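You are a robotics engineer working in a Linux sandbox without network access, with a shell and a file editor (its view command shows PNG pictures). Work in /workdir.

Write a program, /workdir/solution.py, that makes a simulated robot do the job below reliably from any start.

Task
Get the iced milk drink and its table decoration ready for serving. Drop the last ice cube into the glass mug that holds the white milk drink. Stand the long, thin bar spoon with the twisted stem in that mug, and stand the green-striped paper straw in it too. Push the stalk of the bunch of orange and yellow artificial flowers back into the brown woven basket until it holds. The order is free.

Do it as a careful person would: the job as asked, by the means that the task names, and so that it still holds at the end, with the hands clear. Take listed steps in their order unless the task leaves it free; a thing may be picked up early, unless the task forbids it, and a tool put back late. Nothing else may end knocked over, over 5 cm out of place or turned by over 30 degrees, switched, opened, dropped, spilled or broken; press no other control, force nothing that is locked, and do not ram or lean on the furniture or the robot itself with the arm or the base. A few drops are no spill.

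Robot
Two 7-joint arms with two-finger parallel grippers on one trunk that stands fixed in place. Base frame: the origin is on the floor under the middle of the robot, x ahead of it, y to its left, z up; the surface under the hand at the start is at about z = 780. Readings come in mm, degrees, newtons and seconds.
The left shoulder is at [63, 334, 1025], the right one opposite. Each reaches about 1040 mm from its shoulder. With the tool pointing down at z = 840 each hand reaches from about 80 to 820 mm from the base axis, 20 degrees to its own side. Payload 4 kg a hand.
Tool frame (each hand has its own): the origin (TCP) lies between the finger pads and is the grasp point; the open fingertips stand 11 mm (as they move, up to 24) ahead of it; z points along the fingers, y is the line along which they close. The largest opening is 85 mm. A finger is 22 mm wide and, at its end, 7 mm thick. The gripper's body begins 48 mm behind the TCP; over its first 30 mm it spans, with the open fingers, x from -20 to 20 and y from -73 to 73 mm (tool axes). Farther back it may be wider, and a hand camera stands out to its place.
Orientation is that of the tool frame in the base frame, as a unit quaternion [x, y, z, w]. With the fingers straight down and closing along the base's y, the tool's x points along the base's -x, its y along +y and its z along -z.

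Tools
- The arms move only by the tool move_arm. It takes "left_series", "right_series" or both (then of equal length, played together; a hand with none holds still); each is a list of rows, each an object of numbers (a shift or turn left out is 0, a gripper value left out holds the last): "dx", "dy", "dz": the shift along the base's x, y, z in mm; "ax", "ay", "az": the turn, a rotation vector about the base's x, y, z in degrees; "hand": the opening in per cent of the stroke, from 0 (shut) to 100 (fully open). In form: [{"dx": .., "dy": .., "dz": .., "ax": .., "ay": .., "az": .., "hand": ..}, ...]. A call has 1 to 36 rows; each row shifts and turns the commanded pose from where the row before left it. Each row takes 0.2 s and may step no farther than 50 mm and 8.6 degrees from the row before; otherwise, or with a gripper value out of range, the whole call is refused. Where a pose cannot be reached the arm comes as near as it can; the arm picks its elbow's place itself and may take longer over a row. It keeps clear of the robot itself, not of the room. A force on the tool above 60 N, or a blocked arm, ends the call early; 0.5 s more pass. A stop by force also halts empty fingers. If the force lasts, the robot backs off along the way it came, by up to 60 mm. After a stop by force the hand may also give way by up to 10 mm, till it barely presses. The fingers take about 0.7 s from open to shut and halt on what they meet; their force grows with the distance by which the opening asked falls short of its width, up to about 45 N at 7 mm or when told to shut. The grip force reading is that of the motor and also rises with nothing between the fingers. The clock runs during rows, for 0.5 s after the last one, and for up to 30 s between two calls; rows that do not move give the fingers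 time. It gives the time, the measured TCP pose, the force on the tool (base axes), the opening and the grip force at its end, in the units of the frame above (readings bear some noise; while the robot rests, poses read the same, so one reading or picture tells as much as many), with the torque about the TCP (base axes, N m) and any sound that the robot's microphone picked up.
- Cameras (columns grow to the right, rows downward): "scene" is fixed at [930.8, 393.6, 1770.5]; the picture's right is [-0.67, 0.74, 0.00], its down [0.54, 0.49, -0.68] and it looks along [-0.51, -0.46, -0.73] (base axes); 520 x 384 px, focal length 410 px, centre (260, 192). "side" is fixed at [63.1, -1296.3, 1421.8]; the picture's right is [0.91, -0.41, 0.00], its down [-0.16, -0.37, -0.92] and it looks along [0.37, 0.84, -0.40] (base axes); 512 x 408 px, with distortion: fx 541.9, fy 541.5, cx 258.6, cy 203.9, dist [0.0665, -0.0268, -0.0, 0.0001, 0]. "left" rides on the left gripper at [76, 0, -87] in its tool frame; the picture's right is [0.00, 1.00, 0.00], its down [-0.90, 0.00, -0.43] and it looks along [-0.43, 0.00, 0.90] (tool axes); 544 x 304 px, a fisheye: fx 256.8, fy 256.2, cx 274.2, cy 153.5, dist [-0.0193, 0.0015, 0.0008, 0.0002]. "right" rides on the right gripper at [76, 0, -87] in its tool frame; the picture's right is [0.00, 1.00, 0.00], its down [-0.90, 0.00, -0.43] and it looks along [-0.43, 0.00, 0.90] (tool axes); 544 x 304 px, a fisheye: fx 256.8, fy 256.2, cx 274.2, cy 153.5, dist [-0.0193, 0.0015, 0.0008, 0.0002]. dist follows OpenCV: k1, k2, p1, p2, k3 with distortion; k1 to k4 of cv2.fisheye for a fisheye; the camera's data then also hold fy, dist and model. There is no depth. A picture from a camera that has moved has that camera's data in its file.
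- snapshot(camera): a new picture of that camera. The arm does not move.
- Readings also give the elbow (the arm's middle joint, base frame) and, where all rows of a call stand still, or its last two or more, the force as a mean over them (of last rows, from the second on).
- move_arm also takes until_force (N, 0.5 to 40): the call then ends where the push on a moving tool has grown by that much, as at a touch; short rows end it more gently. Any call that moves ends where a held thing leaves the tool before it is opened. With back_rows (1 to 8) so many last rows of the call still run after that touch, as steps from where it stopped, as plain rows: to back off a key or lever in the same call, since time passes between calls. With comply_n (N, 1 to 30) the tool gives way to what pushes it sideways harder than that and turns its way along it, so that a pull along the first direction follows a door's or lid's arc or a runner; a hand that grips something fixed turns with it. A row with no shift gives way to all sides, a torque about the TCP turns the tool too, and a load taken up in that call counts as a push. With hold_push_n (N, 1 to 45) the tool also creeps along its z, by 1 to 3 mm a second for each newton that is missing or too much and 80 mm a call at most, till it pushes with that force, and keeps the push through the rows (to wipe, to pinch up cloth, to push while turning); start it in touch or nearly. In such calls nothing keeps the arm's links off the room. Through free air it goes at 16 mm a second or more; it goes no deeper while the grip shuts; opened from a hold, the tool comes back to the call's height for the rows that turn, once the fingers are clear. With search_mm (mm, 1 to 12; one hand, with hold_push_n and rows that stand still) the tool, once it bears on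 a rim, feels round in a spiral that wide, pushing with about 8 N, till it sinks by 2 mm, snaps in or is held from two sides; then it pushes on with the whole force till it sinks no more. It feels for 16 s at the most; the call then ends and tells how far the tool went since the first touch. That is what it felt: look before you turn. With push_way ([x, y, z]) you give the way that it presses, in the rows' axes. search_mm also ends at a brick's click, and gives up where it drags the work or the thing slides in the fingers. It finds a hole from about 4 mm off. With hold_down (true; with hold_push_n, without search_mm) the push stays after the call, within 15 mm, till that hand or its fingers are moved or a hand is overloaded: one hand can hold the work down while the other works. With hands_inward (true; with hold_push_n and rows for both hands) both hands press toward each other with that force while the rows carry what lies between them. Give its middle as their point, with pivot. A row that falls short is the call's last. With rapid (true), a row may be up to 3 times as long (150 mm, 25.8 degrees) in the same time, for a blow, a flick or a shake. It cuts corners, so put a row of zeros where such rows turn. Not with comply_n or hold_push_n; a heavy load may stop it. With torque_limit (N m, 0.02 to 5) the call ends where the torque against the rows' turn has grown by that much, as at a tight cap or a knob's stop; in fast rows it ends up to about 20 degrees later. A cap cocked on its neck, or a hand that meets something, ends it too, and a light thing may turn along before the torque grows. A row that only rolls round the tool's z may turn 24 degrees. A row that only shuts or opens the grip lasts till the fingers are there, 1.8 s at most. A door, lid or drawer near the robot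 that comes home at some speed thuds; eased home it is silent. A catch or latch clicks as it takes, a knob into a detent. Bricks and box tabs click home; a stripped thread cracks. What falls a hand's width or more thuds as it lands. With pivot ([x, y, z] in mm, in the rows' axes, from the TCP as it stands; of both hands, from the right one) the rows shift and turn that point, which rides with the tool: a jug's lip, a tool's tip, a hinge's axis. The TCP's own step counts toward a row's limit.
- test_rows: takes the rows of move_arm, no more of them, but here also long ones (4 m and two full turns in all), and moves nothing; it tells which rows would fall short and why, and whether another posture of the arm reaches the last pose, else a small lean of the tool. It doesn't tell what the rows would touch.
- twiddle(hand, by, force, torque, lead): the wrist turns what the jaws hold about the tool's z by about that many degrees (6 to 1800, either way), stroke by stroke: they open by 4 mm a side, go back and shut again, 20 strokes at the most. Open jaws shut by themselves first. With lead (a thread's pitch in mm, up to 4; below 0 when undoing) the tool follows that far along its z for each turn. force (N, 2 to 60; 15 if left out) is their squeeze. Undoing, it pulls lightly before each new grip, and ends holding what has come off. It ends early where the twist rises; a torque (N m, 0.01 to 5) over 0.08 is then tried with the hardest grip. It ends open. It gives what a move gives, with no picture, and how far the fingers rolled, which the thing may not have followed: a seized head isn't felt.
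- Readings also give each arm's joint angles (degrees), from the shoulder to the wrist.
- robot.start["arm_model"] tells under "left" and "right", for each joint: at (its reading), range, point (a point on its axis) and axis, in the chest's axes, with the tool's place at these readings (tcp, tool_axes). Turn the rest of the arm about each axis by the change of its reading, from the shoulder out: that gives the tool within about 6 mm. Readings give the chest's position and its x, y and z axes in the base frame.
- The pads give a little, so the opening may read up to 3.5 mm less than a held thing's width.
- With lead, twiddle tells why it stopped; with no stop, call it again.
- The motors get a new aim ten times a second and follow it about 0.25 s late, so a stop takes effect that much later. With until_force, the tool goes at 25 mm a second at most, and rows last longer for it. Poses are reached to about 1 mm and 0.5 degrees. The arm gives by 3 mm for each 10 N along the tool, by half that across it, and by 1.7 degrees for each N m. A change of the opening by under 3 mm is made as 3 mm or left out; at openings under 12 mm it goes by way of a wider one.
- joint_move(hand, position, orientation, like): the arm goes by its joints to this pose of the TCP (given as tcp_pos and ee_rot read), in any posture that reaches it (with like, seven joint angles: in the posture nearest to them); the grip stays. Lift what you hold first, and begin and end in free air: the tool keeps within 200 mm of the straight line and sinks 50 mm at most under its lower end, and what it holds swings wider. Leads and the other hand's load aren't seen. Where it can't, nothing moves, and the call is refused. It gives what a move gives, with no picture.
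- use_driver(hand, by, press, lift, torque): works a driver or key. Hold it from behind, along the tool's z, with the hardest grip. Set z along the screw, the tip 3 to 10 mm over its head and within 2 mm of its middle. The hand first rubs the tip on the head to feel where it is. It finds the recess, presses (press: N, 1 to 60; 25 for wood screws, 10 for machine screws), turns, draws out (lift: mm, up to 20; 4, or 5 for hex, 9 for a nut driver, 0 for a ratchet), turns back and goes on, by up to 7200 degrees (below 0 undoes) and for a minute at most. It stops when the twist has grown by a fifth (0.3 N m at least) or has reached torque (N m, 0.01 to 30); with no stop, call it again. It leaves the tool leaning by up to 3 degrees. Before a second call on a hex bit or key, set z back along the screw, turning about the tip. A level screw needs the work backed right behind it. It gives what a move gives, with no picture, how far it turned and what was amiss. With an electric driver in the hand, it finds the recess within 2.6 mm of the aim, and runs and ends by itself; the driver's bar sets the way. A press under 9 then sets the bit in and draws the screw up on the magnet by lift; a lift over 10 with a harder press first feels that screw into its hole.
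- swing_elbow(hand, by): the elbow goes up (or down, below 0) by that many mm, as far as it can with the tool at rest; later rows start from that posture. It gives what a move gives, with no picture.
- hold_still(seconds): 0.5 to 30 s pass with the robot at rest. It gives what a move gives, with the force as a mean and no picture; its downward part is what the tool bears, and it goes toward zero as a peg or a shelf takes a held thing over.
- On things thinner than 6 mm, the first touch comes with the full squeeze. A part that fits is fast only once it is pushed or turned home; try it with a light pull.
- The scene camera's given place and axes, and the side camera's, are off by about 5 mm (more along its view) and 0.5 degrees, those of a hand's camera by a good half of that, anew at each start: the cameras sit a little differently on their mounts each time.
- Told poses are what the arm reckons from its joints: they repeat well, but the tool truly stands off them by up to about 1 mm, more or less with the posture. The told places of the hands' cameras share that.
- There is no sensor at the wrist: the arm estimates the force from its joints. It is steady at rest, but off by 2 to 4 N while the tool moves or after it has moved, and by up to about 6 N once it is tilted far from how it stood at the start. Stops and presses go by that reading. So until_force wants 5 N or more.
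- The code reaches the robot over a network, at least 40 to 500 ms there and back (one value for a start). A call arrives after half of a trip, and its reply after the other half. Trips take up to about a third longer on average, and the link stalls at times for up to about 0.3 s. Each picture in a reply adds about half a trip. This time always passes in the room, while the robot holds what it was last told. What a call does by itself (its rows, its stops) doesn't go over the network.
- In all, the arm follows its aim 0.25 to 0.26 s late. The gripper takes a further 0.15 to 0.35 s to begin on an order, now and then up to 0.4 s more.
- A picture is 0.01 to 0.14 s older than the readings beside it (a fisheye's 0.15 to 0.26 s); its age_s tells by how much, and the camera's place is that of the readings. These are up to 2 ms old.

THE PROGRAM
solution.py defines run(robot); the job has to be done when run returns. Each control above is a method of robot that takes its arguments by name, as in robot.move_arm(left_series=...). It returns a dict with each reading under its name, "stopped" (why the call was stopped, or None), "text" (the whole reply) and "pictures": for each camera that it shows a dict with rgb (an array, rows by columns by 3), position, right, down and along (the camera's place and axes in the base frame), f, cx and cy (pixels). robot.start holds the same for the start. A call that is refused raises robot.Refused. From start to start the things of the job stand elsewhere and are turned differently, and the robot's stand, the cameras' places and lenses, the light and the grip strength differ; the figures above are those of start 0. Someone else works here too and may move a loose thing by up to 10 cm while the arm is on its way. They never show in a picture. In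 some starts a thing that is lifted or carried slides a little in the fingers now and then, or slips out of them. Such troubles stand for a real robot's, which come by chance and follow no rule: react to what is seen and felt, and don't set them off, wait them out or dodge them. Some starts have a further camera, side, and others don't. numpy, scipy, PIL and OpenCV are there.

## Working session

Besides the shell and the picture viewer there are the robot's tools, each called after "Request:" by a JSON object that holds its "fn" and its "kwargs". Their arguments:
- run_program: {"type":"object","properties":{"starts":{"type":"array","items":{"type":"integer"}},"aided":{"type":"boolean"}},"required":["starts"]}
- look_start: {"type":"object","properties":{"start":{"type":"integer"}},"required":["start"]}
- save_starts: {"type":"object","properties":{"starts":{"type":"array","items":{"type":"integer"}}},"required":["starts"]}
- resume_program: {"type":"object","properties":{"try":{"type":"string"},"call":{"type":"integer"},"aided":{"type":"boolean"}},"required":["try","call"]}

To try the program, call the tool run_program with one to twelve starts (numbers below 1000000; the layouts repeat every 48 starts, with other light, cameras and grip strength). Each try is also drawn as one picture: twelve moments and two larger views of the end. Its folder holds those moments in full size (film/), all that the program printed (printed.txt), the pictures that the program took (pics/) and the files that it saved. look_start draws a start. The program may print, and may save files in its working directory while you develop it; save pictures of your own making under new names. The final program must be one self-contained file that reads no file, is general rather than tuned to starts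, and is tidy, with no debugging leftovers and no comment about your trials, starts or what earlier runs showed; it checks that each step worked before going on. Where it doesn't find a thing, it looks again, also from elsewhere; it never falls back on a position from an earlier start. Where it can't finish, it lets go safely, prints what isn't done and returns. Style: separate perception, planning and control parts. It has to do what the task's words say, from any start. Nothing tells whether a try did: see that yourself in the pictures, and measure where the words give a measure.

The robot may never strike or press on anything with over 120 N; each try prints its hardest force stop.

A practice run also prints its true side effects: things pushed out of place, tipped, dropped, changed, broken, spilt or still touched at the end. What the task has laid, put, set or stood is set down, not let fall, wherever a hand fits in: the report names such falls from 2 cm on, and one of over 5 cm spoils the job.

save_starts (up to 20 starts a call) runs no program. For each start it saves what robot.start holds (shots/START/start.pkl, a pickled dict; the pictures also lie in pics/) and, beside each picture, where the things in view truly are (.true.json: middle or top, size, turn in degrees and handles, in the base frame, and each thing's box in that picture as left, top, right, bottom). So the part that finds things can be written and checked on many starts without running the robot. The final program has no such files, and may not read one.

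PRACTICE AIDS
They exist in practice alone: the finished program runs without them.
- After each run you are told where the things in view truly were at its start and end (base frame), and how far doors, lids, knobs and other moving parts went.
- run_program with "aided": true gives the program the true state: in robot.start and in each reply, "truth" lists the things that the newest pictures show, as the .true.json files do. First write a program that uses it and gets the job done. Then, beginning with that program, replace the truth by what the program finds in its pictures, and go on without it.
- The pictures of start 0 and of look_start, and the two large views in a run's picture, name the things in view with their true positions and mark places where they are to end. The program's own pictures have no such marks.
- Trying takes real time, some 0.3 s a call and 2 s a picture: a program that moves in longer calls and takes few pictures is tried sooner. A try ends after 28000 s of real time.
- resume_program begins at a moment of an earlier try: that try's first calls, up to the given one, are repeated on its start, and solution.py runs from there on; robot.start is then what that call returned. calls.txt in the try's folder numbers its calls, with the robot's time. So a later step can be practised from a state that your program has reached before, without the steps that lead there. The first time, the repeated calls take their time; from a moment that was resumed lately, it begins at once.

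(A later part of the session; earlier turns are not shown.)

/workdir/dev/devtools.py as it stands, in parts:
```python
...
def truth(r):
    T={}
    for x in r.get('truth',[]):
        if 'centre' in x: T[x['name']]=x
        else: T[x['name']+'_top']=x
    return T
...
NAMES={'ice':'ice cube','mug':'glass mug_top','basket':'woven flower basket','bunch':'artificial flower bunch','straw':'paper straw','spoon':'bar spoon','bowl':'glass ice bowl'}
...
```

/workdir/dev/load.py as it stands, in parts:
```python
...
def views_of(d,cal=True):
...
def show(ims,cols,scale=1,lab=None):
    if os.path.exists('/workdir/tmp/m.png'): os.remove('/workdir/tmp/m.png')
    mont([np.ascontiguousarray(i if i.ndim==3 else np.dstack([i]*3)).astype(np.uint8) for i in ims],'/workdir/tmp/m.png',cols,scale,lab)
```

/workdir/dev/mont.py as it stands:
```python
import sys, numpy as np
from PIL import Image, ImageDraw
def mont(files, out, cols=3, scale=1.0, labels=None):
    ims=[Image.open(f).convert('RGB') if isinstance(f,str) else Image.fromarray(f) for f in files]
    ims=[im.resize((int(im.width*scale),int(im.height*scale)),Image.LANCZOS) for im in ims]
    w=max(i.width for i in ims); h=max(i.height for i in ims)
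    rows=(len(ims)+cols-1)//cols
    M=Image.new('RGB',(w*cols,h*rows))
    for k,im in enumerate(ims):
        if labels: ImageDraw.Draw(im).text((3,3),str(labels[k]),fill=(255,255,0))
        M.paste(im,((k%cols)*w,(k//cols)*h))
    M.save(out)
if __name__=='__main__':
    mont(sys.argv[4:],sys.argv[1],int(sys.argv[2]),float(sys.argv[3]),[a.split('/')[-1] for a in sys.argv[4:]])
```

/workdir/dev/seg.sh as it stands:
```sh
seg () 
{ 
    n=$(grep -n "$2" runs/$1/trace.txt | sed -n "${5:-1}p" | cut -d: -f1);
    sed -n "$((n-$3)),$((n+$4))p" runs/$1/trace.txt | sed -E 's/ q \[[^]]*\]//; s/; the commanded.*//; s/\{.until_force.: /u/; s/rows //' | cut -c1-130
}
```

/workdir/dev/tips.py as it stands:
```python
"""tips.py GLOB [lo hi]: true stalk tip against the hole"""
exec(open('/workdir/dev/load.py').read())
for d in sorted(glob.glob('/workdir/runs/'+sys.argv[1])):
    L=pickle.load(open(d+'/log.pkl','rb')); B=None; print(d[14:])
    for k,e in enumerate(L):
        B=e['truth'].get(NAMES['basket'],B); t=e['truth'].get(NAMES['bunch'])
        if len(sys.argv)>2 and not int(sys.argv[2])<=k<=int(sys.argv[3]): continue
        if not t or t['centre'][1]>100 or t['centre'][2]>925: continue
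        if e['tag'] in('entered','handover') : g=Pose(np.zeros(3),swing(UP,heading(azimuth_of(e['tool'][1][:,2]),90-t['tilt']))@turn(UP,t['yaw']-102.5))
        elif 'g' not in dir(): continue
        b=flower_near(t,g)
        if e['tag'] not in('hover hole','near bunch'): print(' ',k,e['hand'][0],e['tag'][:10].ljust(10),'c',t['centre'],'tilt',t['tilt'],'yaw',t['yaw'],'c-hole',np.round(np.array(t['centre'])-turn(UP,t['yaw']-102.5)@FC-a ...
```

```bash
cd /workdir; source dev/seg.sh; seg 054_start115 "slid to" 14 2; python3 dev/tips.py 054_start115 24 33; echo; seg 054_start123 "slid to" 4 8; echo; seg 054_start116 "slid to" 8 10
```

```text
[266.1] right 1 p [622.3, -267.5, 1101.1] F [-1.3, 1.1, 0.4] w 46.5 0.0
[269.3] right 7 u12} p [624.4, -250.7, 1038.6] F [-1.3, 0.0, 1.8] w 46.5 0.1
    view 28 right near bunch
    FOUND bunch [ 624. -245.  935.] err [ 0.7 -0.5  0.7] scores 0.84
[271.9] right 1 p [624.2, -251.0, 1038.9] F [-1.3, 0.0, 1.8] w 46.5 0.0
[274.8] right 11 u12} p [626.2, -230.9, 993.0] F [-0.7, -0.2, 0.5] w 46.5 0.1
    view 29 right at bunch
[277.7] right 1 p [628.1, -232.1, 993.8] F [2.5, -0.2, 1.1] w 28.3 43.9
    view 30 right shut crown
[280.6] left 1 p [632.5, -211.6, 881.0] F [-3.4, 4.3, -1.2] w 22.8 1.2
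[283.1] left 9 p [632.8, -88.5, 933.8] F [-0.1, 3.1, 0.7] w 22.4 0.0
    view 31 left backed
[286.2] right 5 p [625.9, -212.8, 993.0] F [0.3, 0.3, -0.1] w 19.9 43.6
[287.6] right 9 u8} p [625.5, -211.5, 987.8] F [0.0, -0.3, -0.5] w 19.9 43.8 stopped in row 4 (right hand): the force on the tool 
    slid to 29.9
[290.2] right 10 p [625.4, -214.5, 1132.1] F [0.3, 0.5, -1.4] w 19.9 43.6
[292.9] left 10 p [633.4, -88.2, 1073.8] F [-0.6, 4.6, 0.5] w 22.4 0.1
054_start115
  25 l entered    c [619.0, -244.0, 906.0] tilt 12 yaw -117.0 c-hole [  1. -14. -11.] tip [ 0.  2. -9.] basket [634.0, -229.0, 826.0] 0 *
  26 l handover   c [619.0, -237.0, 911.0] tilt 6 yaw -116.0 c-hole [ 0. -7. -6.] tip [ 0.  1. -5.] basket [634.0, -229.0, 826.0] 0 *
  27 r hover bunc c [619.0, -237.0, 911.0] tilt 6 yaw -116.0 c-hole [ 0. -7. -6.] tip [ 0.  1. -5.] basket [634.0, -229.0, 826.0] 0 *
  29 r at bunch   c [619.0, -238.0, 910.0] tilt 6 yaw -115.0 c-hole [ 0. -7. -7.] tip [ 0.  1. -6.] basket [634.0, -229.0, 826.0] 0 *
  30 r shut crown c [617.0, -237.0, 910.0] tilt 8 yaw -121.0 c-hole [-0. -9. -7.] tip [-0.  2. -6.] basket [633.0, -228.0, 826.0] 0 *
  31 l backed     c [613.0, -230.0, 907.0] tilt 15 yaw -121.0 c-hole [  7. -17. -10.] tip [ 6.  2. -8.] basket [622.0, -213.0, 826.0] 0 *

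[285.0] left 9 p [571.5, -140.3, 929.4] F [0.0, -1.2, 0.0] w 22.4 0.1
    view 31 left backed
[288.2] right 5 p [574.6, -262.3, 992.7] F [1.5, 1.5, -1.3] w 20.0 41.1
[290.6] right 9 u8} p [575.1, -263.0, 963.8] F [1.5, -0.2, 1.1] w 20.0 40.7 stopped in row 8 (right hand): the force on the tool c
    slid to 5.5
[292.1] right 4 p [575.3, -263.1, 962.7] F [-2.8, -1.0, 15.2] w 20.0 41.2
[293.6] right 4 p [576.2, -261.3, 961.9] F [-3.5, 0.1, 27.9] w 19.6 40.5
[294.8] right 4 p [577.1, -261.0, 960.4] F [-1.7, 1.5, 1.9] w 19.6 40.7 heard: snap stops so far: 1, the hardest at 60 N stopped i
    pressed to 2.1 True 1.9
[295.7] right 1 p [577.1, -260.7, 961.3] F [-0.8, 1.6, 0.5] w 19.6 40.7 stops so far: 1, the hardest at 60 N
[296.8] right 1 p [577.1, -260.9, 960.0] F [0.0, 1.1, 0.7] w 34.0 0.1 stops so far: 1, the hardest at 60 N
[298.9] right 7 p [575.9, -258.5, 1020.6] F [2.2, 1.4, -0.3] w 34.0 0.0 stops so far: 1, the hardest at 60 N
[301.2] right 8 p [576.0, -258.9, 1100.5] F [-0.3, 0.3, 0.2] w 34.0 0.0 stops so far: 1, the hardest at 60 N

    view 31 right at bunch
[292.6] right 1 p [916.5, -139.6, 988.3] F [0.6, -1.3, -0.7] w 36.5 42.7
    view 32 right shut crown
[295.3] left 1 p [918.4, -117.1, 881.1] F [-1.8, -0.1, -2.2] w 22.3 0.0
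[297.8] left 9 p [828.9, -34.1, 935.8] F [0.4, -1.6, -1.1] w 22.3 0.0
    view 33 left backed
[300.7] right 4 p [903.8, -125.1, 987.1] F [0.9, 0.9, -1.8] w 36.5 42.6
[303.4] right 9 u8} p [904.9, -125.2, 956.3] F [1.4, 1.4, -0.2] w 36.5 42.8 stopped in row 9 (right hand): the force on the tool c
    slid to 3.1
[304.8] right 4 p [904.5, -125.9, 955.9] F [-0.2, 0.0, 6.7] w 36.5 42.8
[306.3] right 4 p [905.2, -126.4, 955.6] F [-2.9, -1.1, 15.1] w 36.0 42.8
[307.8] right 4 p [905.6, -124.4, 954.2] F [-3.2, -1.5, 21.4] w 35.5 42.3
[309.8] right 4 p [907.8, -122.2, 951.8] F [1.5, 0.4, 0.6] w 34.3 42.6 stops so far: 1 stopped in row 4 (right hand): the arm was 
[311.2] right 4 p [908.0, -121.9, 951.6] F [-1.0, 0.3, 8.5] w 34.3 42.9 stops so far: 1
[312.7] right 4 p [909.0, -121.7, 951.4] F [-3.3, 0.8, 16.0] w 34.1 42.8 stops so far: 1
[314.2] right 4 p [909.8, -121.2, 951.0] F [-4.4, 0.4, 23.4] w 34.1 42.8 stops so far: 1
    pressed to -2.2 False 23.4
[315.6] right 4 p [909.5, -121.5, 951.6] F [1.8, 1.5, -0.1] w 33.6 42.2 stops so far: 1
[317.1] right 1 p [910.4, -121.3, 950.8] F [1.7, 0.1, -1.9] w 48.0 0.0 stops so far: 1
```

```bash
cd /workdir; source dev/seg.sh; seg 054_start112 "TROUBLE" 16 0; echo; seg 054_start119 "slid to" 4 14; python3 dev/tips.py 054_start119; grep -n "stopped" runs/054_start123/trace.txt | cut -c1-400
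```

```text
    ranked right 48 [(27, 32), (27, 32), (27, 33), (27, 33)]
[124.1] hop right p [568.9, -474.6, 1116.3] F [-1.7, 0.8, 0.8] w 37.9 0.1
[126.9] hop right p [759.0, -316.4, 1007.9] F [-1.1, 0.7, -0.3] w 37.9 0.1
    view 8 right hover ice
    FOUND ice [ 771. -325.  796.] err [-0.8 -0.9  0. ] scores 0.61 0.61 -0.04 -0.22 -0.31 -0.32
[130.2] right 1 p [758.5, -315.3, 1007.2] F [0.0, 0.1, 1.2] w 37.9 0.2
[136.2] right 14 u12} p [758.3, -316.5, 872.9] F [-2.0, 0.1, 1.9] w 37.9 0.1
    view 9 right near ice
    FOUND ice [ 772. -325.  796.] err [ 0.  -0.7  0. ] scores 0.64 0.64 0.08 0.06 -0.08 -0.16
[138.7] right 1 p [759.7, -314.8, 872.8] F [-1.2, -0.1, 1.3] w 37.9 0.1
[141.8] right 12 u12} p [769.5, -323.0, 814.1] F [0.0, -1.3, 0.9] w 37.9 0.1
    view 10 right at ice
[144.7] right 1 p [769.5, -322.7, 814.5] F [0.0, -1.4, 0.9] w 0.0 29.7
[146.3] right 1 p [769.5, -322.7, 814.5] F [0.0, -1.4, 1.0] w 37.9 0.0
[147.9] right 4 p [758.9, -315.1, 873.7] F [0.1, 0.0, 0.7] w 37.9 0.0
[150.5] right 10 p [757.9, -315.8, 1007.8] F [-0.2, 1.1, 0.9] w 37.9 0.0
    TROUBLE the fingers stand at 0 mm and do not hold the ice

[272.0] left 9 p [610.8, -62.1, 934.8] F [-0.4, -2.1, -1.9] w 22.4 0.1
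    view 31 left backed
[275.1] right 6 p [640.3, -179.0, 992.6] F [0.1, -0.8, -1.2] w 19.6 50.8
[277.4] right 9 u8} p [640.2, -178.4, 963.2] F [-2.3, -1.0, 1.4] w 19.6 51.0 stopped in row 8 (right hand): the force on the tool 
    slid to 5.0
[278.8] right 4 p [640.4, -178.6, 962.5] F [-4.7, -1.8, 15.1] w 19.6 50.8
[280.2] right 4 p [641.3, -178.5, 959.2] F [-5.4, -2.1, 22.9] w 19.6 50.5 heard: snap
    pressed to 1.0 True 22.9
[281.3] right 2 p [641.3, -178.7, 959.7] F [-1.9, -1.4, 2.9] w 19.6 50.7
[282.5] right 1 p [641.2, -178.7, 960.7] F [-2.4, -1.4, 2.5] w 34.3 0.0
[284.5] right 7 p [637.6, -173.2, 1019.2] F [-1.1, -2.2, -1.3] w 34.3 0.0
[286.7] right 8 p [637.8, -173.6, 1098.7] F [0.5, -0.2, -1.3] w 34.3 0.1
[289.3] left 10 p [611.1, -62.5, 1074.5] F [0.6, 0.3, -2.3] w 22.4 0.0
    ranked left 4 [(0, 23), (0, 23), (3, 23), (0, 23)]
[292.4] hop left p [582.5, 258.9, 1038.4] F [-0.7, -0.6, -1.3] w 22.4 0.1
[294.3] hop left p [483.2, 416.5, 1078.0] F [-0.5, -0.7, -0.2] w 22.4 0.1
[296.1] hop left p [330.0, 500.3, 1149.8] F [0.1, 0.5, -1.0] w 22.4 0.0
[297.9] right 1 p [637.7, -173.4, 1098.9] F [-0.8, 0.7, -1.2] w 84.8 0.1
    ranked right 96 [(62, 7), (62, 7), (13, 9), (13, 9)]
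054_start119
  25 l entered    c [644.0, -218.0, 905.0] tilt 14 yaw -95.0 c-hole [  5. -16. -12.] tip [-1.  1. -9.] basket [653.0, -195.0, 826.0] 0 *
  26 l handover   c [642.0, -210.0, 910.0] tilt 8 yaw -95.0 c-hole [ 3. -9. -7.] tip [-0.  1. -6.] basket [653.0, -194.0, 826.0] 0 *
  27 r hover bunc c [642.0, -210.0, 910.0] tilt 8 yaw -94.0 c-hole [ 3. -9. -7.] tip [-1.  1. -6.] basket [653.0, -194.0, 826.0] 0 *
  29 r at bunch   c [643.0, -210.0, 910.0] tilt 8 yaw -94.0 c-hole [ 4. -9. -7.] tip [ 0.  1. -6.] basket [653.0, -194.0, 826.0] 0 *
  30 r shut crown c [643.0, -211.0, 910.0] tilt 8 yaw -94.0 c-hole [ 4. -9. -7.] tip [ 0.  1. -6.] basket [653.0, -195.0, 826.0] 0 *
  31 l backed     c [643.0, -211.0, 908.0] tilt 8 yaw -94.0 c-hole [ 4. -9. -9.] tip [ 0.  1. -8.] basket [653.0, -195.0, 826.0] 0 *
  32 r inspect    c [646.0, -201.0, 877.0] tilt 0 yaw -92.0 c-hole [ -0.  -0. -40.] tip [ -1.   0. -40.] basket [660.0, -193.0, 827.0] 0 *
  33 r inspect    c [646.0, -201.0, 877.0] tilt 0 yaw -92.0 c-hole [ -0.  -0. -40.] tip [ -1.   0. -40.] basket [660.0, -193.0, 827.0] 0 *
  34 r hover spoo c [646.0, -201.0, 877.0] tilt 0 yaw -92.0 c-hole [ -0.  -0. -40.] tip [ -1.   0. -40.] basket [660.0, -193.0, 827.0] 0 *
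  35 r near spoon c [646.0, -201.0, 877.0] tilt 0 yaw -92.0 c-hole [ -0.  -0. -40.] tip [ -1.   0. -40.] basket [660.0, -193.0, 827.0] 0 *
  36 r at spoon   c [646.0, -201.0, 877.0] tilt 0 yaw -92.0 c-hole [ -0.  -0. -40.] tip [ -1.   0. -40.] basket [660.0, -193.0, 827.0] 0 *
  37 r shut spoon c [646.0, -201.0, 877.0] tilt 0 yaw -92.0 c-hole [ -0.  -0. -40.] tip [ -1.   0. -40.] basket [660.0, -193.0, 827.0] 0 *
  38 r up spoon   c [646.0, -201.0, 877.0] tilt 0 yaw -92.0 c-hole [ -0.  -0. -40.] tip [ -1.   0. -40.] basket [660.0, -193.0, 827.0] 0 *
  39 l watch spoo c [646.0, -201.0, 877.0] tilt 0 yaw -92.0 c-hole [ -0.  -0. -40.] tip [ -1.   0. -40.] basket [660.0, -193.0, 827.0] 0 *
  40 l mouth spoo c [646.0, -201.0, 877.0] tilt 0 yaw -92.0 c-hole [ -0.  -0. -40.] tip [ -1.   0. -40.] basket [660.0, -193.0, 827.0] 0 *
  41 l bottom spo c [646.0, -201.0, 877.0] tilt 0 yaw -92.0 c-hole [ -0.  -0. -40.] tip [ -1.   0. -40.] basket [660.0, -193.0, 827.0] 0 *
  42 l released s c [646.0, -201.0, 877.0] tilt 0 yaw -92.0 c-hole [ -0.  -0. -40.] tip [ -1.   0. -40.] basket [660.0, -193.0, 827.0] 0 *
  43 l left spoon c [646.0, -201.0, 877.0] tilt 0 yaw -92.0 c-hole [ -0.  -0. -40.] tip [ -1.   0. -40.] basket [660.0, -193.0, 827.0] 0 *
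  44 l inspect    c [646.0, -201.0, 877.0] tilt 0 yaw -92.0 c-hole [ -0.  -0. -40.] tip [ -1.   0. -40.] basket [660.0, -193.0, 827.0] 0 *
  45 l inspect    c [646.0, -201.0, 877.0] tilt 0 yaw -92.0 c-hole [ -0.  -0. -40.] tip [ -1.   0. -40.] basket [660.0, -193.0, 827.0] 0 *
  46 r hover stra c [646.0, -201.0, 877.0] tilt 0 yaw -92.0 c-hole [ -0.  -0. -40.] tip [ -1.   0. -40.] basket [660.0, -193.0, 827.0] 0 *
  47 r near straw c [646.0, -201.0, 877.0] tilt 0 yaw -92.0 c-hole [ -0.  -0. -40.] tip [ -1.   0. -40.] basket [660.0, -193.0, 827.0] 0 *
  48 r at straw   c [646.0, -201.0, 877.0] tilt 0 yaw -92.0 c-hole [ -0.  -0. -40.] tip [ -1.   0. -40.] basket [660.0, -193.0, 827.0] 0 *
  49 r shut straw c [646.0, -201.0, 877.0] tilt 0 yaw -92.0 c-hole [ -0.  -0. -40.] tip [ -1.   0. -40.] basket [660.0, -193.0, 827.0] 0 *
  50 r up straw   c [646.0, -201.0, 877.0] tilt 0 yaw -92.0 c-hole [ -0.  -0. -40.] tip [ -1.   0. -40.] basket [660.0, -193.0, 827.0] 0 *
  51 l watch stra c [646.0, -201.0, 877.0] tilt 0 yaw -92.0 c-hole [ -0.  -0. -40.] tip [ -1.   0. -40.] basket [660.0, -193.0, 827.0] 0 *
  52 l mouth stra c [646.0, -201.0, 877.0] tilt 0 yaw -92.0 c-hole [ -0.  -0. -40.] tip [ -1.   0. -40.] basket [660.0, -193.0, 827.0] 0 *
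  53 l bottom str c [646.0, -201.0, 877.0] tilt 0 yaw -92.0 c-hole [ -0.  -0. -40.] tip [ -1.   0. -40.] basket [660.0, -193.0, 827.0] 0 *
  54 l released s c [646.0, -201.0, 877.0] tilt 0 yaw -92.0 c-hole [ -0.  -0. -40.] tip [ -1.   0. -40.] basket [660.0, -193.0, 827.0] 0 *
  55 l left straw c [646.0, -201.0, 877.0] tilt 0 yaw -92.0 c-hole [ -0.  -0. -40.] tip [ -1.   0. -40.] basket [660.0, -193.0, 827.0] 0 *
  56 l inspect    c [646.0, -201.0, 877.0] tilt 0 yaw -92.0 c-hole [ -0.  -0. -40.] tip [ -1.   0. -40.] basket [660.0, -193.0, 827.0] 0 *
  57 l inspect    c [646.0, -201.0, 877.0] tilt 0 yaw -92.0 c-hole [ -0.  -0. -40.] tip [ -1.   0. -40.] basket [660.0, -193.0, 827.0] 0 *
154:[290.6] rows right 9 {'until_force': 8} p [575.1, -263.0, 963.8] q [6, 33, -4, 77, 4, 71, 92] F [1.5, -0.2, 1.1] w 20.0 40.7 stopped in row 8 (right hand): the force on the tool changed by as much as was asked; the commanded pose now lies on the row's line, as far along as the tool got
158:[294.8] rows right 4 p [577.1, -261.0, 960.4] q [7, 32, -4, 78, 5, 69, 92] F [-1.7, 1.5, 1.9] w 19.6 40.7 heard: snap stops so far: 1, the hardest at 60 N stopped in row 3 (right hand): the force on the tool passed its limit at 60 N (the readings are from after the stop); the commanded pose is now the measured one
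211:[385.8] rows right 13 {'until_force': 5} p [425.9, 2.6, 1001.8] q [-27, 39, -49, 124, -85, 37, 150] F [2.1, 1.7, -0.1] w 4.0 37.1 stops so far: 1, the hardest at 60 N stopped in row 13 (right hand): the force on the tool changed by as much as was asked; the commanded pose now lies on the row's line, as far along as the tool got
```

```bash
cd /workdir; source dev/seg.sh; seg 054_start112 "TROUBLE" 0 16; cat > tmp/x.py <<'E'
exec(open('/workdir/dev/load.py').read())
V=views_of('/workdir/runs/054_start112')
ims=[]
for v in V[8:16]:
    print(v.k,v.tag,np.round(v.tool.p),np.round(v.tool.z,2),np.round(v.tool.R[:,1],2),[(n,v.truth[NAMES[n]]['centre'],v.truth[NAMES[n]].get('tilt'),v.truth[NAMES[n]].get('yaw')) for n in('ice','bowl') if NAMES[n] in v.truth])
    ims.append(v.rgb[:,120:424])
show(ims,4,1)
E
python3 tmp/x.py; for d in runs/054*; do grep -B1 "shut crown" $d/trace.txt | grep -o " w [0-9.]*" | tr '\n' ' '; echo; done
```

```text
    TROUBLE the fingers stand at 0 mm and do not hold the ice
[152.5] right 1 p [757.9, -315.9, 1007.8] F [-0.1, 1.0, 0.9] w 37.9 0.0
    ranked right 48 [(26, 34), (26, 35), (26, 39), (26, 47)]
[156.1] hop right p [757.1, -315.9, 1006.7] F [-0.3, 1.5, -1.5] w 37.9 0.0
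[159.1] hop right p [758.0, -315.7, 1005.9] F [-1.0, -0.4, 0.7] w 37.9 0.1
[162.1] hop right p [758.8, -315.6, 1006.3] F [-0.6, 0.1, 0.7] w 37.9 0.1
[165.1] hop right p [759.5, -315.4, 1007.7] F [-1.4, 0.5, 0.9] w 37.9 0.1
    view 11 right hover ice
    FOUND ice [ 792. -349.  796.] err [-0.5 -1.5  0. ] scores 0.63 0.18 0.15 -0.14 -0.15 -0.16
[167.7] right 1 p [759.5, -315.5, 1007.5] F [-1.4, 0.3, 1.5] w 37.9 0.1
    ranked right 48 [(29, 35), (29, 35), (28, 39), (28, 39)]
[171.0] hop right p [763.5, -342.5, 994.4] F [-0.6, 0.2, 0.7] w 37.9 0.2
[173.7] hop right p [773.1, -372.3, 1003.5] F [0.3, -0.4, -0.2] w 37.9 0.0
    view 12 right hover ice
    FOUND ice [ 792. -348.  796.] err [-0.2 -0.8  0. ] scores 0.44 0.44 0.24 0.18 -0.02 -0.22
[176.2] right 1 p [773.9, -371.9, 1003.6] F [0.4, -0.5, 1.7] w 37.9 0.1
[182.2] right 14 u12} p [773.6, -372.3, 868.8] F [1.2, -0.8, 1.0] w 37.9 0.1
8 hover ice [ 759. -316. 1008.] [ 0.17 -0.12 -0.98] [0.58 0.82 0.  ] [('ice', [772.0, -324.0, 796.0], 0, 143.0), ('bowl', [800.0, -345.0, 798.0], 0, -90.0)]
9 near ice [ 759. -316.  873.] [ 0.17 -0.12 -0.98] [0.58 0.81 0.  ] [('ice', [772.0, -324.0, 796.0], 0, 143.0), ('bowl', [800.0, -345.0, 798.0], 0, -90.0)]
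10 at ice [ 770. -323.  814.] [ 0.16 -0.12 -0.98] [0.6 0.8 0. ] [('ice', [792.0, -347.0, 796.0], 0, 144.0), ('bowl', [800.0, -345.0, 798.0], 0, -90.0)]
11 hover ice [ 760. -316. 1008.] [ 0.17 -0.13 -0.98] [-0.6 -0.8  0. ] [('ice', [792.0, -347.0, 796.0], 0, 144.0), ('bowl', [800.0, -345.0, 798.0], 0, -90.0)]
12 hover ice [ 773. -372. 1003.] [ 0.24  0.32 -0.91] [-0.8  0.6 -0. ] [('ice', [792.0, -347.0, 796.0], 0, 144.0), ('bowl', [800.0, -345.0, 798.0], 0, -90.0)]
13 near ice [ 774. -372.  869.] [ 0.24  0.32 -0.91] [-0.8  0.6 -0. ] [('ice', [792.0, -347.0, 796.0], 0, 144.0), ('bowl', [800.0, -345.0, 798.0], 0, -90.0)]
14 at ice [ 788. -351.  815.] [ 0.23  0.33 -0.91] [-0.83  0.56 -0.  ] [('ice', [792.0, -347.0, 796.0], 0, 144.0), ('bowl', [800.0, -345.0, 798.0], 0, -90.0)]
15 shut ice [ 788. -351.  815.] [ 0.23  0.33 -0.91] [-0.83  0.56 -0.  ] [('ice', [792.0, -347.0, 796.0], 0, 146.0), ('bowl', [800.0, -345.0, 798.0], 0, -90.0)]
 w 19.5 
 w 19.6 
 w 28.3  w 19.6 
 w 36.5  w 19.9 
 w 19.6 
 w 19.6 
 w 19.6 
 w 20.0 
```

View /workdir/tmp/m.png

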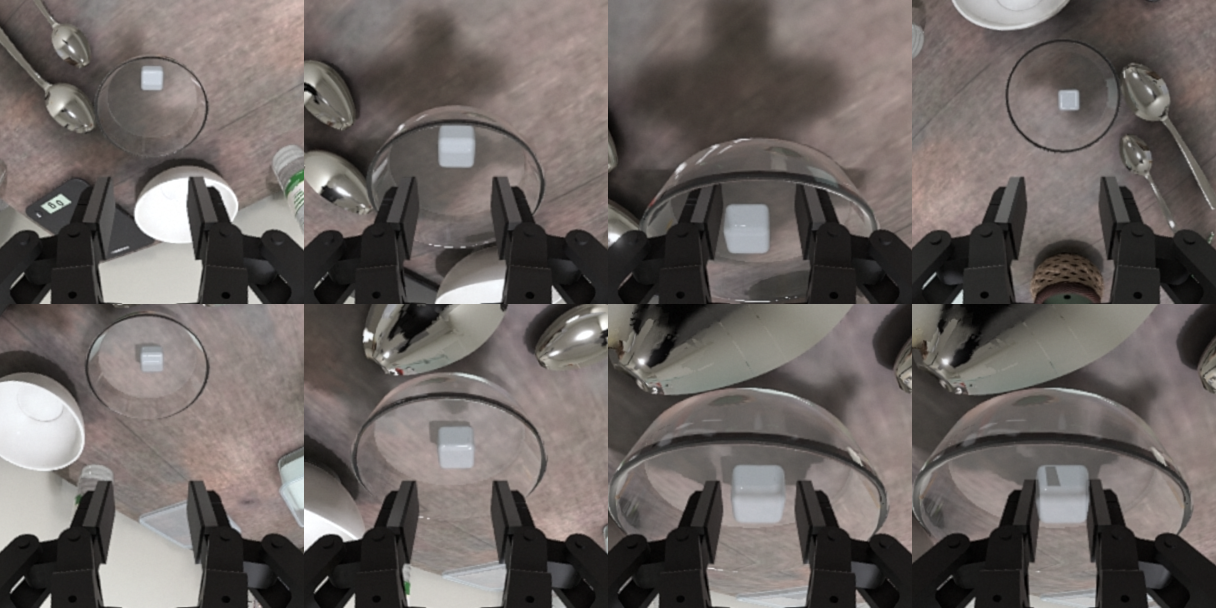

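Request:
{"fn": "run_program", "kwargs": {"starts": [124,125,126,127,128,129,130,132,133,134,135,136], "aided": true}}

```text
start 124: the program ran to its end; ended at 591 s after 337 calls; force stops 0; side effects: none; picture: runs/055_start124/film.png
truly, at the start (base frame, mm): ice cube middle [822.0, -324.0, 796.0], turned 143.0 degrees; glass mug middle [380.0, 41.0, 846.0], turned -113.0 degrees; bar spoon middle [388.0, -375.0, 784.0], turned 77.0 degrees; glass mug top [389.0, 63.0, 791.0], turned -113.0 degrees; paper straw middle [490.0, -327.0, 783.0], turned -112.0 degrees; woven flower basket middle [851.0, -177.0, 826.0], turned 16.0 degrees; artificial flower bunch middle [478.0, 254.0, 836.0], turned -138.0 degrees; clear plastic tub middle [700.0, 50.0, 812.0], turned -88.0 degrees; coconut jelly middle [699.0, 50.0, 790.0]; spoon middle [670.0, -370.0, 789.0], turned -4.0 degrees
truly, at the end (base frame, mm): ice cube middle [383.0, 81.0, 835.0], turned -177.0 degrees; glass mug middle [380.0, 41.0, 846.0], turned -113.0 degrees; bar spoon middle [387.0, 104.0, 916.0], turned -86.0 degrees; glass mug top [389.0, 63.0, 791.0], turned -113.0 degrees; paper straw middle [398.0, 83.0, 880.0], turned -77.0 degrees; woven flower basket middle [850.0, -173.0, 826.0], turned 17.0 degrees
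truly, parts that move: golden syrup bottle flip lid turns from 0 (shut) to 150 (open) degrees: -0 at the start, -0 to -0 on the way, -0 at the end; dial turns from 0 (shut) to 355 (open) degrees: 0 at the start, 0 to 0 on the way, 0 at the end
spoon: the spoon has slipped out of the right hand
The drink and its decoration are ready.

start 125: the program ran to its end; ended at 560 s after 296 calls; force stops 0; side effects: none; picture: runs/055_start125/film.png
truly, at the start (base frame, mm): ice cube middle [822.0, -324.0, 796.0], turned 143.0 degrees; glass mug middle [387.0, 44.0, 846.0], turned 0.0 degrees; bar spoon middle [338.0, -198.0, 784.0], turned 86.0 degrees; glass mug top [363.0, 44.0, 791.0], turned 0.0 degrees; paper straw middle [461.0, -423.0, 783.0], turned -78.0 degrees; woven flower basket middle [580.0, -228.0, 826.0], turned 15.0 degrees; artificial flower bunch middle [478.0, 254.0, 836.0], turned -138.0 degrees
truly, at the end (base frame, mm): ice cube middle [354.0, 66.0, 834.0], turned -159.0 degrees; glass mug middle [387.0, 44.0, 846.0], turned 0.0 degrees; bar spoon middle [358.0, 84.0, 916.0], turned -82.0 degrees; glass mug top [363.0, 44.0, 791.0], turned 0.0 degrees; paper straw middle [355.0, 72.0, 902.0], turned 99.0 degrees; woven flower basket middle [580.0, -233.0, 826.0], turned 15.0 degrees; artificial flower bunch middle [565.0, -237.0, 877.0], turned -103.0 degrees
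truly, parts that move: golden syrup bottle flip lid turns from 0 (shut) to 150 (open) degrees: -0 at the start, -0 to -0 on the way, -0 at the end; dial turns from 0 (shut) to 355 (open) degrees: 0 at the start, 0 to 0 on the way, 0 at the end
The drink and its decoration are ready.

start 126: the program ran to its end; ended at 831 s after 392 calls; force stops 0; side effects: none; picture: runs/055_start126/film.png
truly, at the start (base frame, mm): ice cube middle [822.0, -374.0, 796.0], turned 143.0 degrees; glass mug middle [517.0, 48.0, 846.0], turned -96.0 degrees; bar spoon middle [330.0, -299.0, 784.0], turned -88.0 degrees; glass mug top [520.0, 72.0, 791.0], turned -96.0 degrees; paper straw middle [438.0, -226.0, 783.0], turned 78.0 degrees; woven flower basket middle [574.0, -248.0, 826.0], turned -3.0 degrees; artificial flower bunch middle [478.0, 204.0, 836.0], turned -138.0 degrees; clear plastic tub middle [700.0, 0.0, 812.0], turned -88.0 degrees; coconut jelly middle [699.0, 0.0, 790.0]; spoon middle [670.0, -420.0, 789.0], turned -4.0 degrees
truly, at the end (base frame, mm): ice cube middle [510.0, 84.0, 835.0], turned -138.0 degrees; glass mug middle [517.0, 48.0, 846.0], turned -96.0 degrees; bar spoon middle [525.0, 112.0, 916.0], turned -96.0 degrees; glass mug top [520.0, 72.0, 791.0], turned -96.0 degrees; paper straw middle [527.0, 89.0, 881.0], turned 110.0 degrees; woven flower basket middle [573.0, -256.0, 826.0], turned -2.0 degrees; artificial flower bunch middle [562.0, -267.0, 877.0], turned -79.0 degrees
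truly, parts that move: golden syrup bottle flip lid turns from 0 (shut) to 150 (open) degrees: -0 at the start, -0 to -0 on the way, -0 at the end; dial turns from 0 (shut) to 355 (open) degrees: 0 at the start, 0 to 0 on the way, 0 at the end; kitchen scale tare button slides from 0 (shut) to 2 (open) mm: -0 at the start, -0 to -0 on the way, -0 at the end
ice: the ice has slipped out of the right hand
ice: the right hand was stopped (right hand): the held thing left the tool; the commanded pose is now the measured one
ice: the fingers stand at 10 mm and do not hold the ice
The drink and its decoration are ready.

start 127: the program ran to its end; ended at 673 s after 337 calls; force stops 0; side effects: none; picture: runs/055_start127/film.png
truly, at the start (base frame, mm): ice cube middle [822.0, -324.0, 796.0], turned 143.0 degrees; glass mug middle [494.0, 26.0, 846.0], turned -92.0 degrees; bar spoon middle [407.0, -123.0, 782.0], turned -174.0 degrees; glass mug top [495.0, 50.0, 791.0], turned -92.0 degrees; paper straw middle [424.0, -432.0, 783.0], turned 4.0 degrees; woven flower basket middle [856.0, -181.0, 826.0], turned 130.0 degrees; artificial flower bunch middle [478.0, 254.0, 836.0], turned -138.0 degrees; clear plastic tub middle [700.0, 50.0, 812.0], turned -88.0 degrees; coconut jelly middle [699.0, 50.0, 790.0]
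truly, at the end (base frame, mm): ice cube middle [481.0, 63.0, 835.0], turned 112.0 degrees; glass mug middle [494.0, 26.0, 846.0], turned -92.0 degrees; bar spoon middle [497.0, 91.0, 916.0], turned -93.0 degrees; glass mug top [495.0, 50.0, 791.0], turned -92.0 degrees; paper straw middle [506.0, 70.0, 881.0], turned 105.0 degrees; woven flower basket middle [858.0, -180.0, 826.0], turned 129.0 degrees
truly, parts that move: golden syrup bottle flip lid turns from 0 (shut) to 150 (open) degrees: -0 at the start, -0 to -0 on the way, -0 at the end; dial turns from 0 (shut) to 355 (open) degrees: 0 at the start, 0 to 0 on the way, 0 at the end
spoon: the spoon is not seen where it was
The drink and its decoration are ready.

start 128: the program ran to its end; ended at 555 s after 319 calls; force stops 0; side effects: none; picture: runs/055_start128/film.png
truly, at the start (base frame, mm): ice cube middle [772.0, -324.0, 796.0], turned 143.0 degrees; glass mug middle [328.0, 112.0, 846.0], turned -135.0 degrees; bar spoon middle [347.0, -411.0, 784.0], turned 76.0 degrees; glass mug top [345.0, 129.0, 791.0], turned -135.0 degrees; paper straw middle [501.0, -73.0, 783.0], turned -95.0 degrees; woven flower basket middle [680.0, -198.0, 826.0], turned 8.0 degrees; artificial flower bunch middle [428.0, 254.0, 836.0], turned -138.0 degrees; clear plastic tub middle [650.0, 50.0, 812.0], turned -88.0 degrees; coconut jelly middle [649.0, 50.0, 790.0]
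truly, at the end (base frame, mm): ice cube middle [336.0, 146.0, 835.0], turned 113.0 degrees; glass mug middle [328.0, 112.0, 846.0], turned -135.0 degrees; bar spoon middle [340.0, 169.0, 916.0], turned -81.0 degrees; glass mug top [345.0, 129.0, 791.0], turned -135.0 degrees; paper straw middle [357.0, 149.0, 880.0], turned -80.0 degrees; woven flower basket middle [682.0, -199.0, 826.0], turned 8.0 degrees; dial middle [590.0, -640.0, 828.0], turned to 0.0 degrees (shut 0.0, open 355.0)
truly, parts that move: dial turns from 0 (shut) to 355 (open) degrees: 0 at the start, 0 to 0 on the way, 0 at the end; golden syrup bottle flip lid turns from 0 (shut) to 150 (open) degrees: -0 at the start, -0 to -0 on the way, -0 at the end; kitchen scale tare button slides from 0 (shut) to 2 (open) mm: -0 at the start, -0 to -0 on the way, -0 at the end
The drink and its decoration are ready.

start 129: the program ran to its end; ended at 565 s after 323 calls; force stops 0; side effects: none; picture: runs/055_start129/film.png
truly, at the start (base frame, mm): ice cube middle [872.0, -375.0, 796.0], turned 143.0 degrees; glass mug middle [406.0, 104.0, 846.0], turned 167.0 degrees; bar spoon middle [395.0, -289.0, 784.0], turned 101.0 degrees; glass mug top [429.0, 99.0, 791.0], turned 167.0 degrees; paper straw middle [584.0, -204.0, 783.0], turned 106.0 degrees; woven flower basket middle [755.0, -211.0, 826.0], turned -89.0 degrees; artificial flower bunch middle [528.0, 204.0, 836.0], turned -138.0 degrees
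truly, at the end (base frame, mm): ice cube middle [423.0, 115.0, 835.0], turned -165.0 degrees; glass mug middle [406.0, 104.0, 846.0], turned 167.0 degrees; bar spoon middle [427.0, 139.0, 916.0], turned -87.0 degrees; paper straw middle [415.0, 120.0, 881.0], turned 76.0 degrees; woven flower basket middle [756.0, -214.0, 826.0], turned -90.0 degrees
truly, parts that move: golden syrup bottle flip lid turns from 0 (shut) to 150 (open) degrees: -0 at the start, -0 to -0 on the way, -0 at the end; dial turns from 0 (shut) to 355 (open) degrees: 0 at the start, 0 to 0 on the way, 0 at the end; kitchen scale tare button slides from 0 (shut) to 2 (open) mm: -0 at the start, -0 to -0 on the way, -0 at the end
straw: the straw has slipped out of the right hand
The drink and its decoration are ready.

start 130: the program ran to its end; ended at 703 s after 411 calls; force stops 0; side effects: none; picture: runs/055_start130/film.png
truly, at the start (base frame, mm): ice cube middle [822.0, -324.0, 796.0], turned 143.0 degrees; glass mug middle [464.0, -20.0, 846.0], turned -117.0 degrees; bar spoon middle [353.0, -221.0, 784.0], turned -87.0 degrees; glass mug top [475.0, 1.0, 791.0], turned -117.0 degrees; paper straw middle [488.0, -170.0, 783.0], turned 150.0 degrees; woven flower basket middle [692.0, -184.0, 826.0], turned 153.0 degrees; artificial flower bunch middle [478.0, 254.0, 836.0], turned -138.0 degrees; clear plastic tub middle [700.0, 50.0, 812.0], turned -88.0 degrees; coconut jelly middle [699.0, 50.0, 790.0]
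truly, at the end (base frame, mm): ice cube middle [465.0, 17.0, 835.0], turned 145.0 degrees; glass mug middle [464.0, -20.0, 846.0], turned -117.0 degrees; bar spoon middle [477.0, 42.0, 916.0], turned -93.0 degrees; glass mug top [475.0, 1.0, 791.0], turned -117.0 degrees; paper straw middle [459.0, 20.0, 880.0], turned -92.0 degrees; woven flower basket middle [695.0, -188.0, 826.0], turned 151.0 degrees
truly, parts that move: golden syrup bottle flip lid turns from 0 (shut) to 150 (open) degrees: -0 at the start, -0 to -0 on the way, -0 at the end; dial turns from 0 (shut) to 355 (open) degrees: 0 at the start, 0 to 0 on the way, 0 at the end; kitchen scale tare button slides from 0 (shut) to 2 (open) mm: -0 at the start, -0 to -0 on the way, -0 at the end
ice: the ice has slipped out of the right hand
spoon: the spoon has slipped out of the right hand
straw: the fingers stand at 14 mm and do not hold the straw
The drink and its decoration are ready.

start 132: the program ran to its end; ended at 597 s after 312 calls; force stops 0; side effects: none; picture: runs/055_start132/film.png
truly, at the start (base frame, mm): ice cube middle [822.0, -374.0, 796.0], turned 143.0 degrees; glass mug middle [389.0, 32.0, 846.0], turned 75.0 degrees; bar spoon middle [396.0, -337.0, 784.0], turned -71.0 degrees; glass mug top [383.0, 9.0, 791.0], turned 75.0 degrees; paper straw middle [381.0, -147.0, 783.0], turned -160.0 degrees; woven flower basket middle [660.0, -233.0, 826.0], turned 144.0 degrees; artificial flower bunch middle [478.0, 204.0, 836.0], turned -138.0 degrees; clear plastic tub middle [700.0, 0.0, 812.0], turned -88.0 degrees; coconut jelly middle [699.0, 0.0, 790.0]
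truly, at the end (base frame, mm): ice cube middle [391.0, 27.0, 835.0], turned 138.0 degrees; glass mug middle [389.0, 32.0, 846.0], turned 75.0 degrees; bar spoon middle [380.0, 49.0, 917.0], turned -88.0 degrees; glass mug top [383.0, 9.0, 791.0], turned 75.0 degrees; paper straw middle [396.0, 30.0, 880.0], turned 101.0 degrees; woven flower basket middle [661.0, -235.0, 826.0], turned 144.0 degrees
truly, parts that move: golden syrup bottle flip lid turns from 0 (shut) to 150 (open) degrees: -0 at the start, -0 to -0 on the way, -0 at the end; dial turns from 0 (shut) to 355 (open) degrees: 0 at the start, 0 to 0 on the way, 0 at the end; kitchen scale tare button slides from 0 (shut) to 2 (open) mm: -0 at the start, -0 to -0 on the way, -0 at the end
spoon: the spoon is not seen where it was
The drink and its decoration are ready.

start 133: the program ran to its end; ended at 538 s after 299 calls; force stops 0; side effects: none; picture: runs/055_start133/film.png
truly, at the start (base frame, mm): ice cube middle [772.0, -374.0, 796.0], turned 143.0 degrees; glass mug middle [445.0, -22.0, 846.0], turned 94.0 degrees; bar spoon middle [319.0, -335.0, 784.0], turned -115.0 degrees; glass mug top [447.0, -46.0, 791.0], turned 94.0 degrees; paper straw middle [463.0, -249.0, 783.0], turned -67.0 degrees; woven flower basket middle [645.0, -271.0, 826.0], turned -9.0 degrees; artificial flower bunch middle [428.0, 204.0, 836.0], turned -138.0 degrees; clear plastic tub middle [650.0, 0.0, 812.0], turned -88.0 degrees; coconut jelly middle [649.0, 0.0, 790.0]; spoon middle [620.0, -420.0, 789.0], turned -4.0 degrees; teaspoon middle [590.0, -590.0, 787.0], turned 5.0 degrees; dial middle [590.0, -690.0, 828.0], turned to 0.0 degrees (shut 0.0, open 355.0);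 serving spoon middle [650.0, -485.0, 791.0], turned 3.0 degrees
truly, at the end (base frame, mm): ice cube middle [447.0, -27.0, 835.0], turned -165.0 degrees; glass mug middle [445.0, -22.0, 846.0], turned 94.0 degrees; bar spoon middle [452.0, -6.0, 917.0], turned -95.0 degrees; glass mug top [447.0, -46.0, 791.0], turned 94.0 degrees; paper straw middle [461.0, -26.0, 881.0], turned 100.0 degrees; woven flower basket middle [644.0, -272.0, 826.0], turned -9.0 degrees
truly, parts that move: dial turns from 0 (shut) to 355 (open) degrees: 0 at the start, 0 to 0 on the way, 0 at the end; golden syrup bottle flip lid turns from 0 (shut) to 150 (open) degrees: -0 at the start, -0 to -0 on the way, -0 at the end; kitchen scale tare button slides from 0 (shut) to 2 (open) mm: -0 at the start, -0 to -0 on the way, -0 at the end
The drink and its decoration are ready.

start 134: the program ran to its end; ended at 527 s after 294 calls; force stops 0; side effects: none; picture: runs/055_start134/film.png
truly, at the start (base frame, mm): ice cube middle [872.0, -275.0, 796.0], turned 143.0 degrees; glass mug middle [476.0, 85.0, 846.0], turned -82.0 degrees; bar spoon middle [470.0, -429.0, 784.0], turned -89.0 degrees; glass mug top [473.0, 108.0, 791.0], turned -82.0 degrees; paper straw middle [507.0, -138.0, 783.0], turned -92.0 degrees; woven flower basket middle [935.0, -104.0, 826.0], turned 14.0 degrees; artificial flower bunch middle [528.0, 304.0, 836.0], turned -138.0 degrees
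truly, at the end (base frame, mm): ice cube middle [456.0, 116.0, 835.0], turned 175.0 degrees; glass mug middle [476.0, 85.0, 846.0], turned -82.0 degrees; bar spoon middle [468.0, 149.0, 916.0], turned -86.0 degrees; glass mug top [473.0, 108.0, 791.0], turned -82.0 degrees; paper straw middle [481.0, 130.0, 880.0], turned 110.0 degrees; woven flower basket middle [932.0, -106.0, 826.0], turned 13.0 degrees
truly, parts that move: golden syrup bottle flip lid turns from 0 (shut) to 150 (open) degrees: -0 at the start, -0 to -0 on the way, -0 at the end; dial turns from 0 (shut) to 355 (open) degrees: 0 at the start, 0 to 0 on the way, 0 at the end; kitchen scale tare button slides from 0 (shut) to 2 (open) mm: -0 at the start, -0 to -0 on the way, -0 at the end
The drink and its decoration are ready.

start 135: the program ran to its end; ended at 589 s after 303 calls; force stops 0; side effects: none; picture: runs/055_start135/film.png
truly, at the start (base frame, mm): ice cube middle [872.0, -325.0, 796.0], turned 143.0 degrees; glass mug middle [420.0, -94.0, 846.0], turned 103.0 degrees; bar spoon middle [408.0, -354.0, 784.0], turned 62.0 degrees; glass mug top [425.0, -117.0, 791.0], turned 103.0 degrees; paper straw middle [545.0, -162.0, 783.0], turned -65.0 degrees; woven flower basket middle [719.0, -183.0, 826.0], turned -138.0 degrees; artificial flower bunch middle [528.0, 254.0, 836.0], turned -138.0 degrees
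truly, at the end (base frame, mm): ice cube middle [421.0, -141.0, 838.0], turned 170.0 degrees; glass mug middle [420.0, -94.0, 846.0], turned 103.0 degrees; bar spoon middle [428.0, -77.0, 917.0], turned -91.0 degrees; glass mug top [425.0, -117.0, 791.0], turned 103.0 degrees; paper straw middle [415.0, -89.0, 899.0], turned 79.0 degrees; woven flower basket middle [720.0, -185.0, 826.0], turned -139.0 degrees
truly, parts that move: golden syrup bottle flip lid turns from 0 (shut) to 150 (open) degrees: -0 at the start, -0 to -0 on the way, -0 at the end; dial turns from 0 (shut) to 355 (open) degrees: 0 at the start, 0 to 0 on the way, 0 at the end; kitchen scale tare button slides from 0 (shut) to 2 (open) mm: -0 at the start, -0 to -0 on the way, -0 at the end
straw: the right hand was stopped in row 22 (right hand): the force on the tool changed by as much as was asked; the commanded pose now lies on the row's line, as far along as the tool got
The drink and its decoration are ready.

start 136: the program ran to its end; ended at 564 s after 321 calls; force stops 0; side effects: none; picture: runs/055_start136/film.png
truly, at the start (base frame, mm): ice cube middle [772.0, -324.0, 796.0], turned 143.0 degrees; glass mug middle [372.0, 102.0, 846.0], turned 179.0 degrees; bar spoon middle [308.0, -250.0, 784.0], turned -69.0 degrees; glass mug top [396.0, 102.0, 791.0], turned 179.0 degrees; paper straw middle [452.0, -246.0, 783.0], turned -122.0 degrees; woven flower basket middle [650.0, -160.0, 826.0], turned -81.0 degrees; artificial flower bunch middle [428.0, 254.0, 836.0], turned -138.0 degrees; clear plastic tub middle [650.0, 50.0, 812.0], turned -88.0 degrees; coconut jelly middle [649.0, 50.0, 790.0]
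truly, at the end (base frame, mm): ice cube middle [387.0, 118.0, 835.0], turned 140.0 degrees; glass mug middle [372.0, 102.0, 846.0], turned 179.0 degrees; bar spoon middle [388.0, 142.0, 916.0], turned -80.0 degrees; glass mug top [396.0, 102.0, 791.0], turned 179.0 degrees; paper straw middle [381.0, 121.0, 881.0], turned 85.0 degrees; woven flower basket middle [648.0, -161.0, 826.0], turned -82.0 degrees; dial middle [590.0, -640.0, 828.0], turned to 0.0 degrees (shut 0.0, open 355.0)
truly, parts that move: dial turns from 0 (shut) to 355 (open) degrees: 0 at the start, 0 to 0 on the way, 0 at the end; golden syrup bottle flip lid turns from 0 (shut) to 150 (open) degrees: -0 at the start, -0 to -0 on the way, -0 at the end; kitchen scale tare button slides from 0 (shut) to 2 (open) mm: -0 at the start, -0 to -0 on the way, -0 at the end
The drink and its decoration are ready.
```

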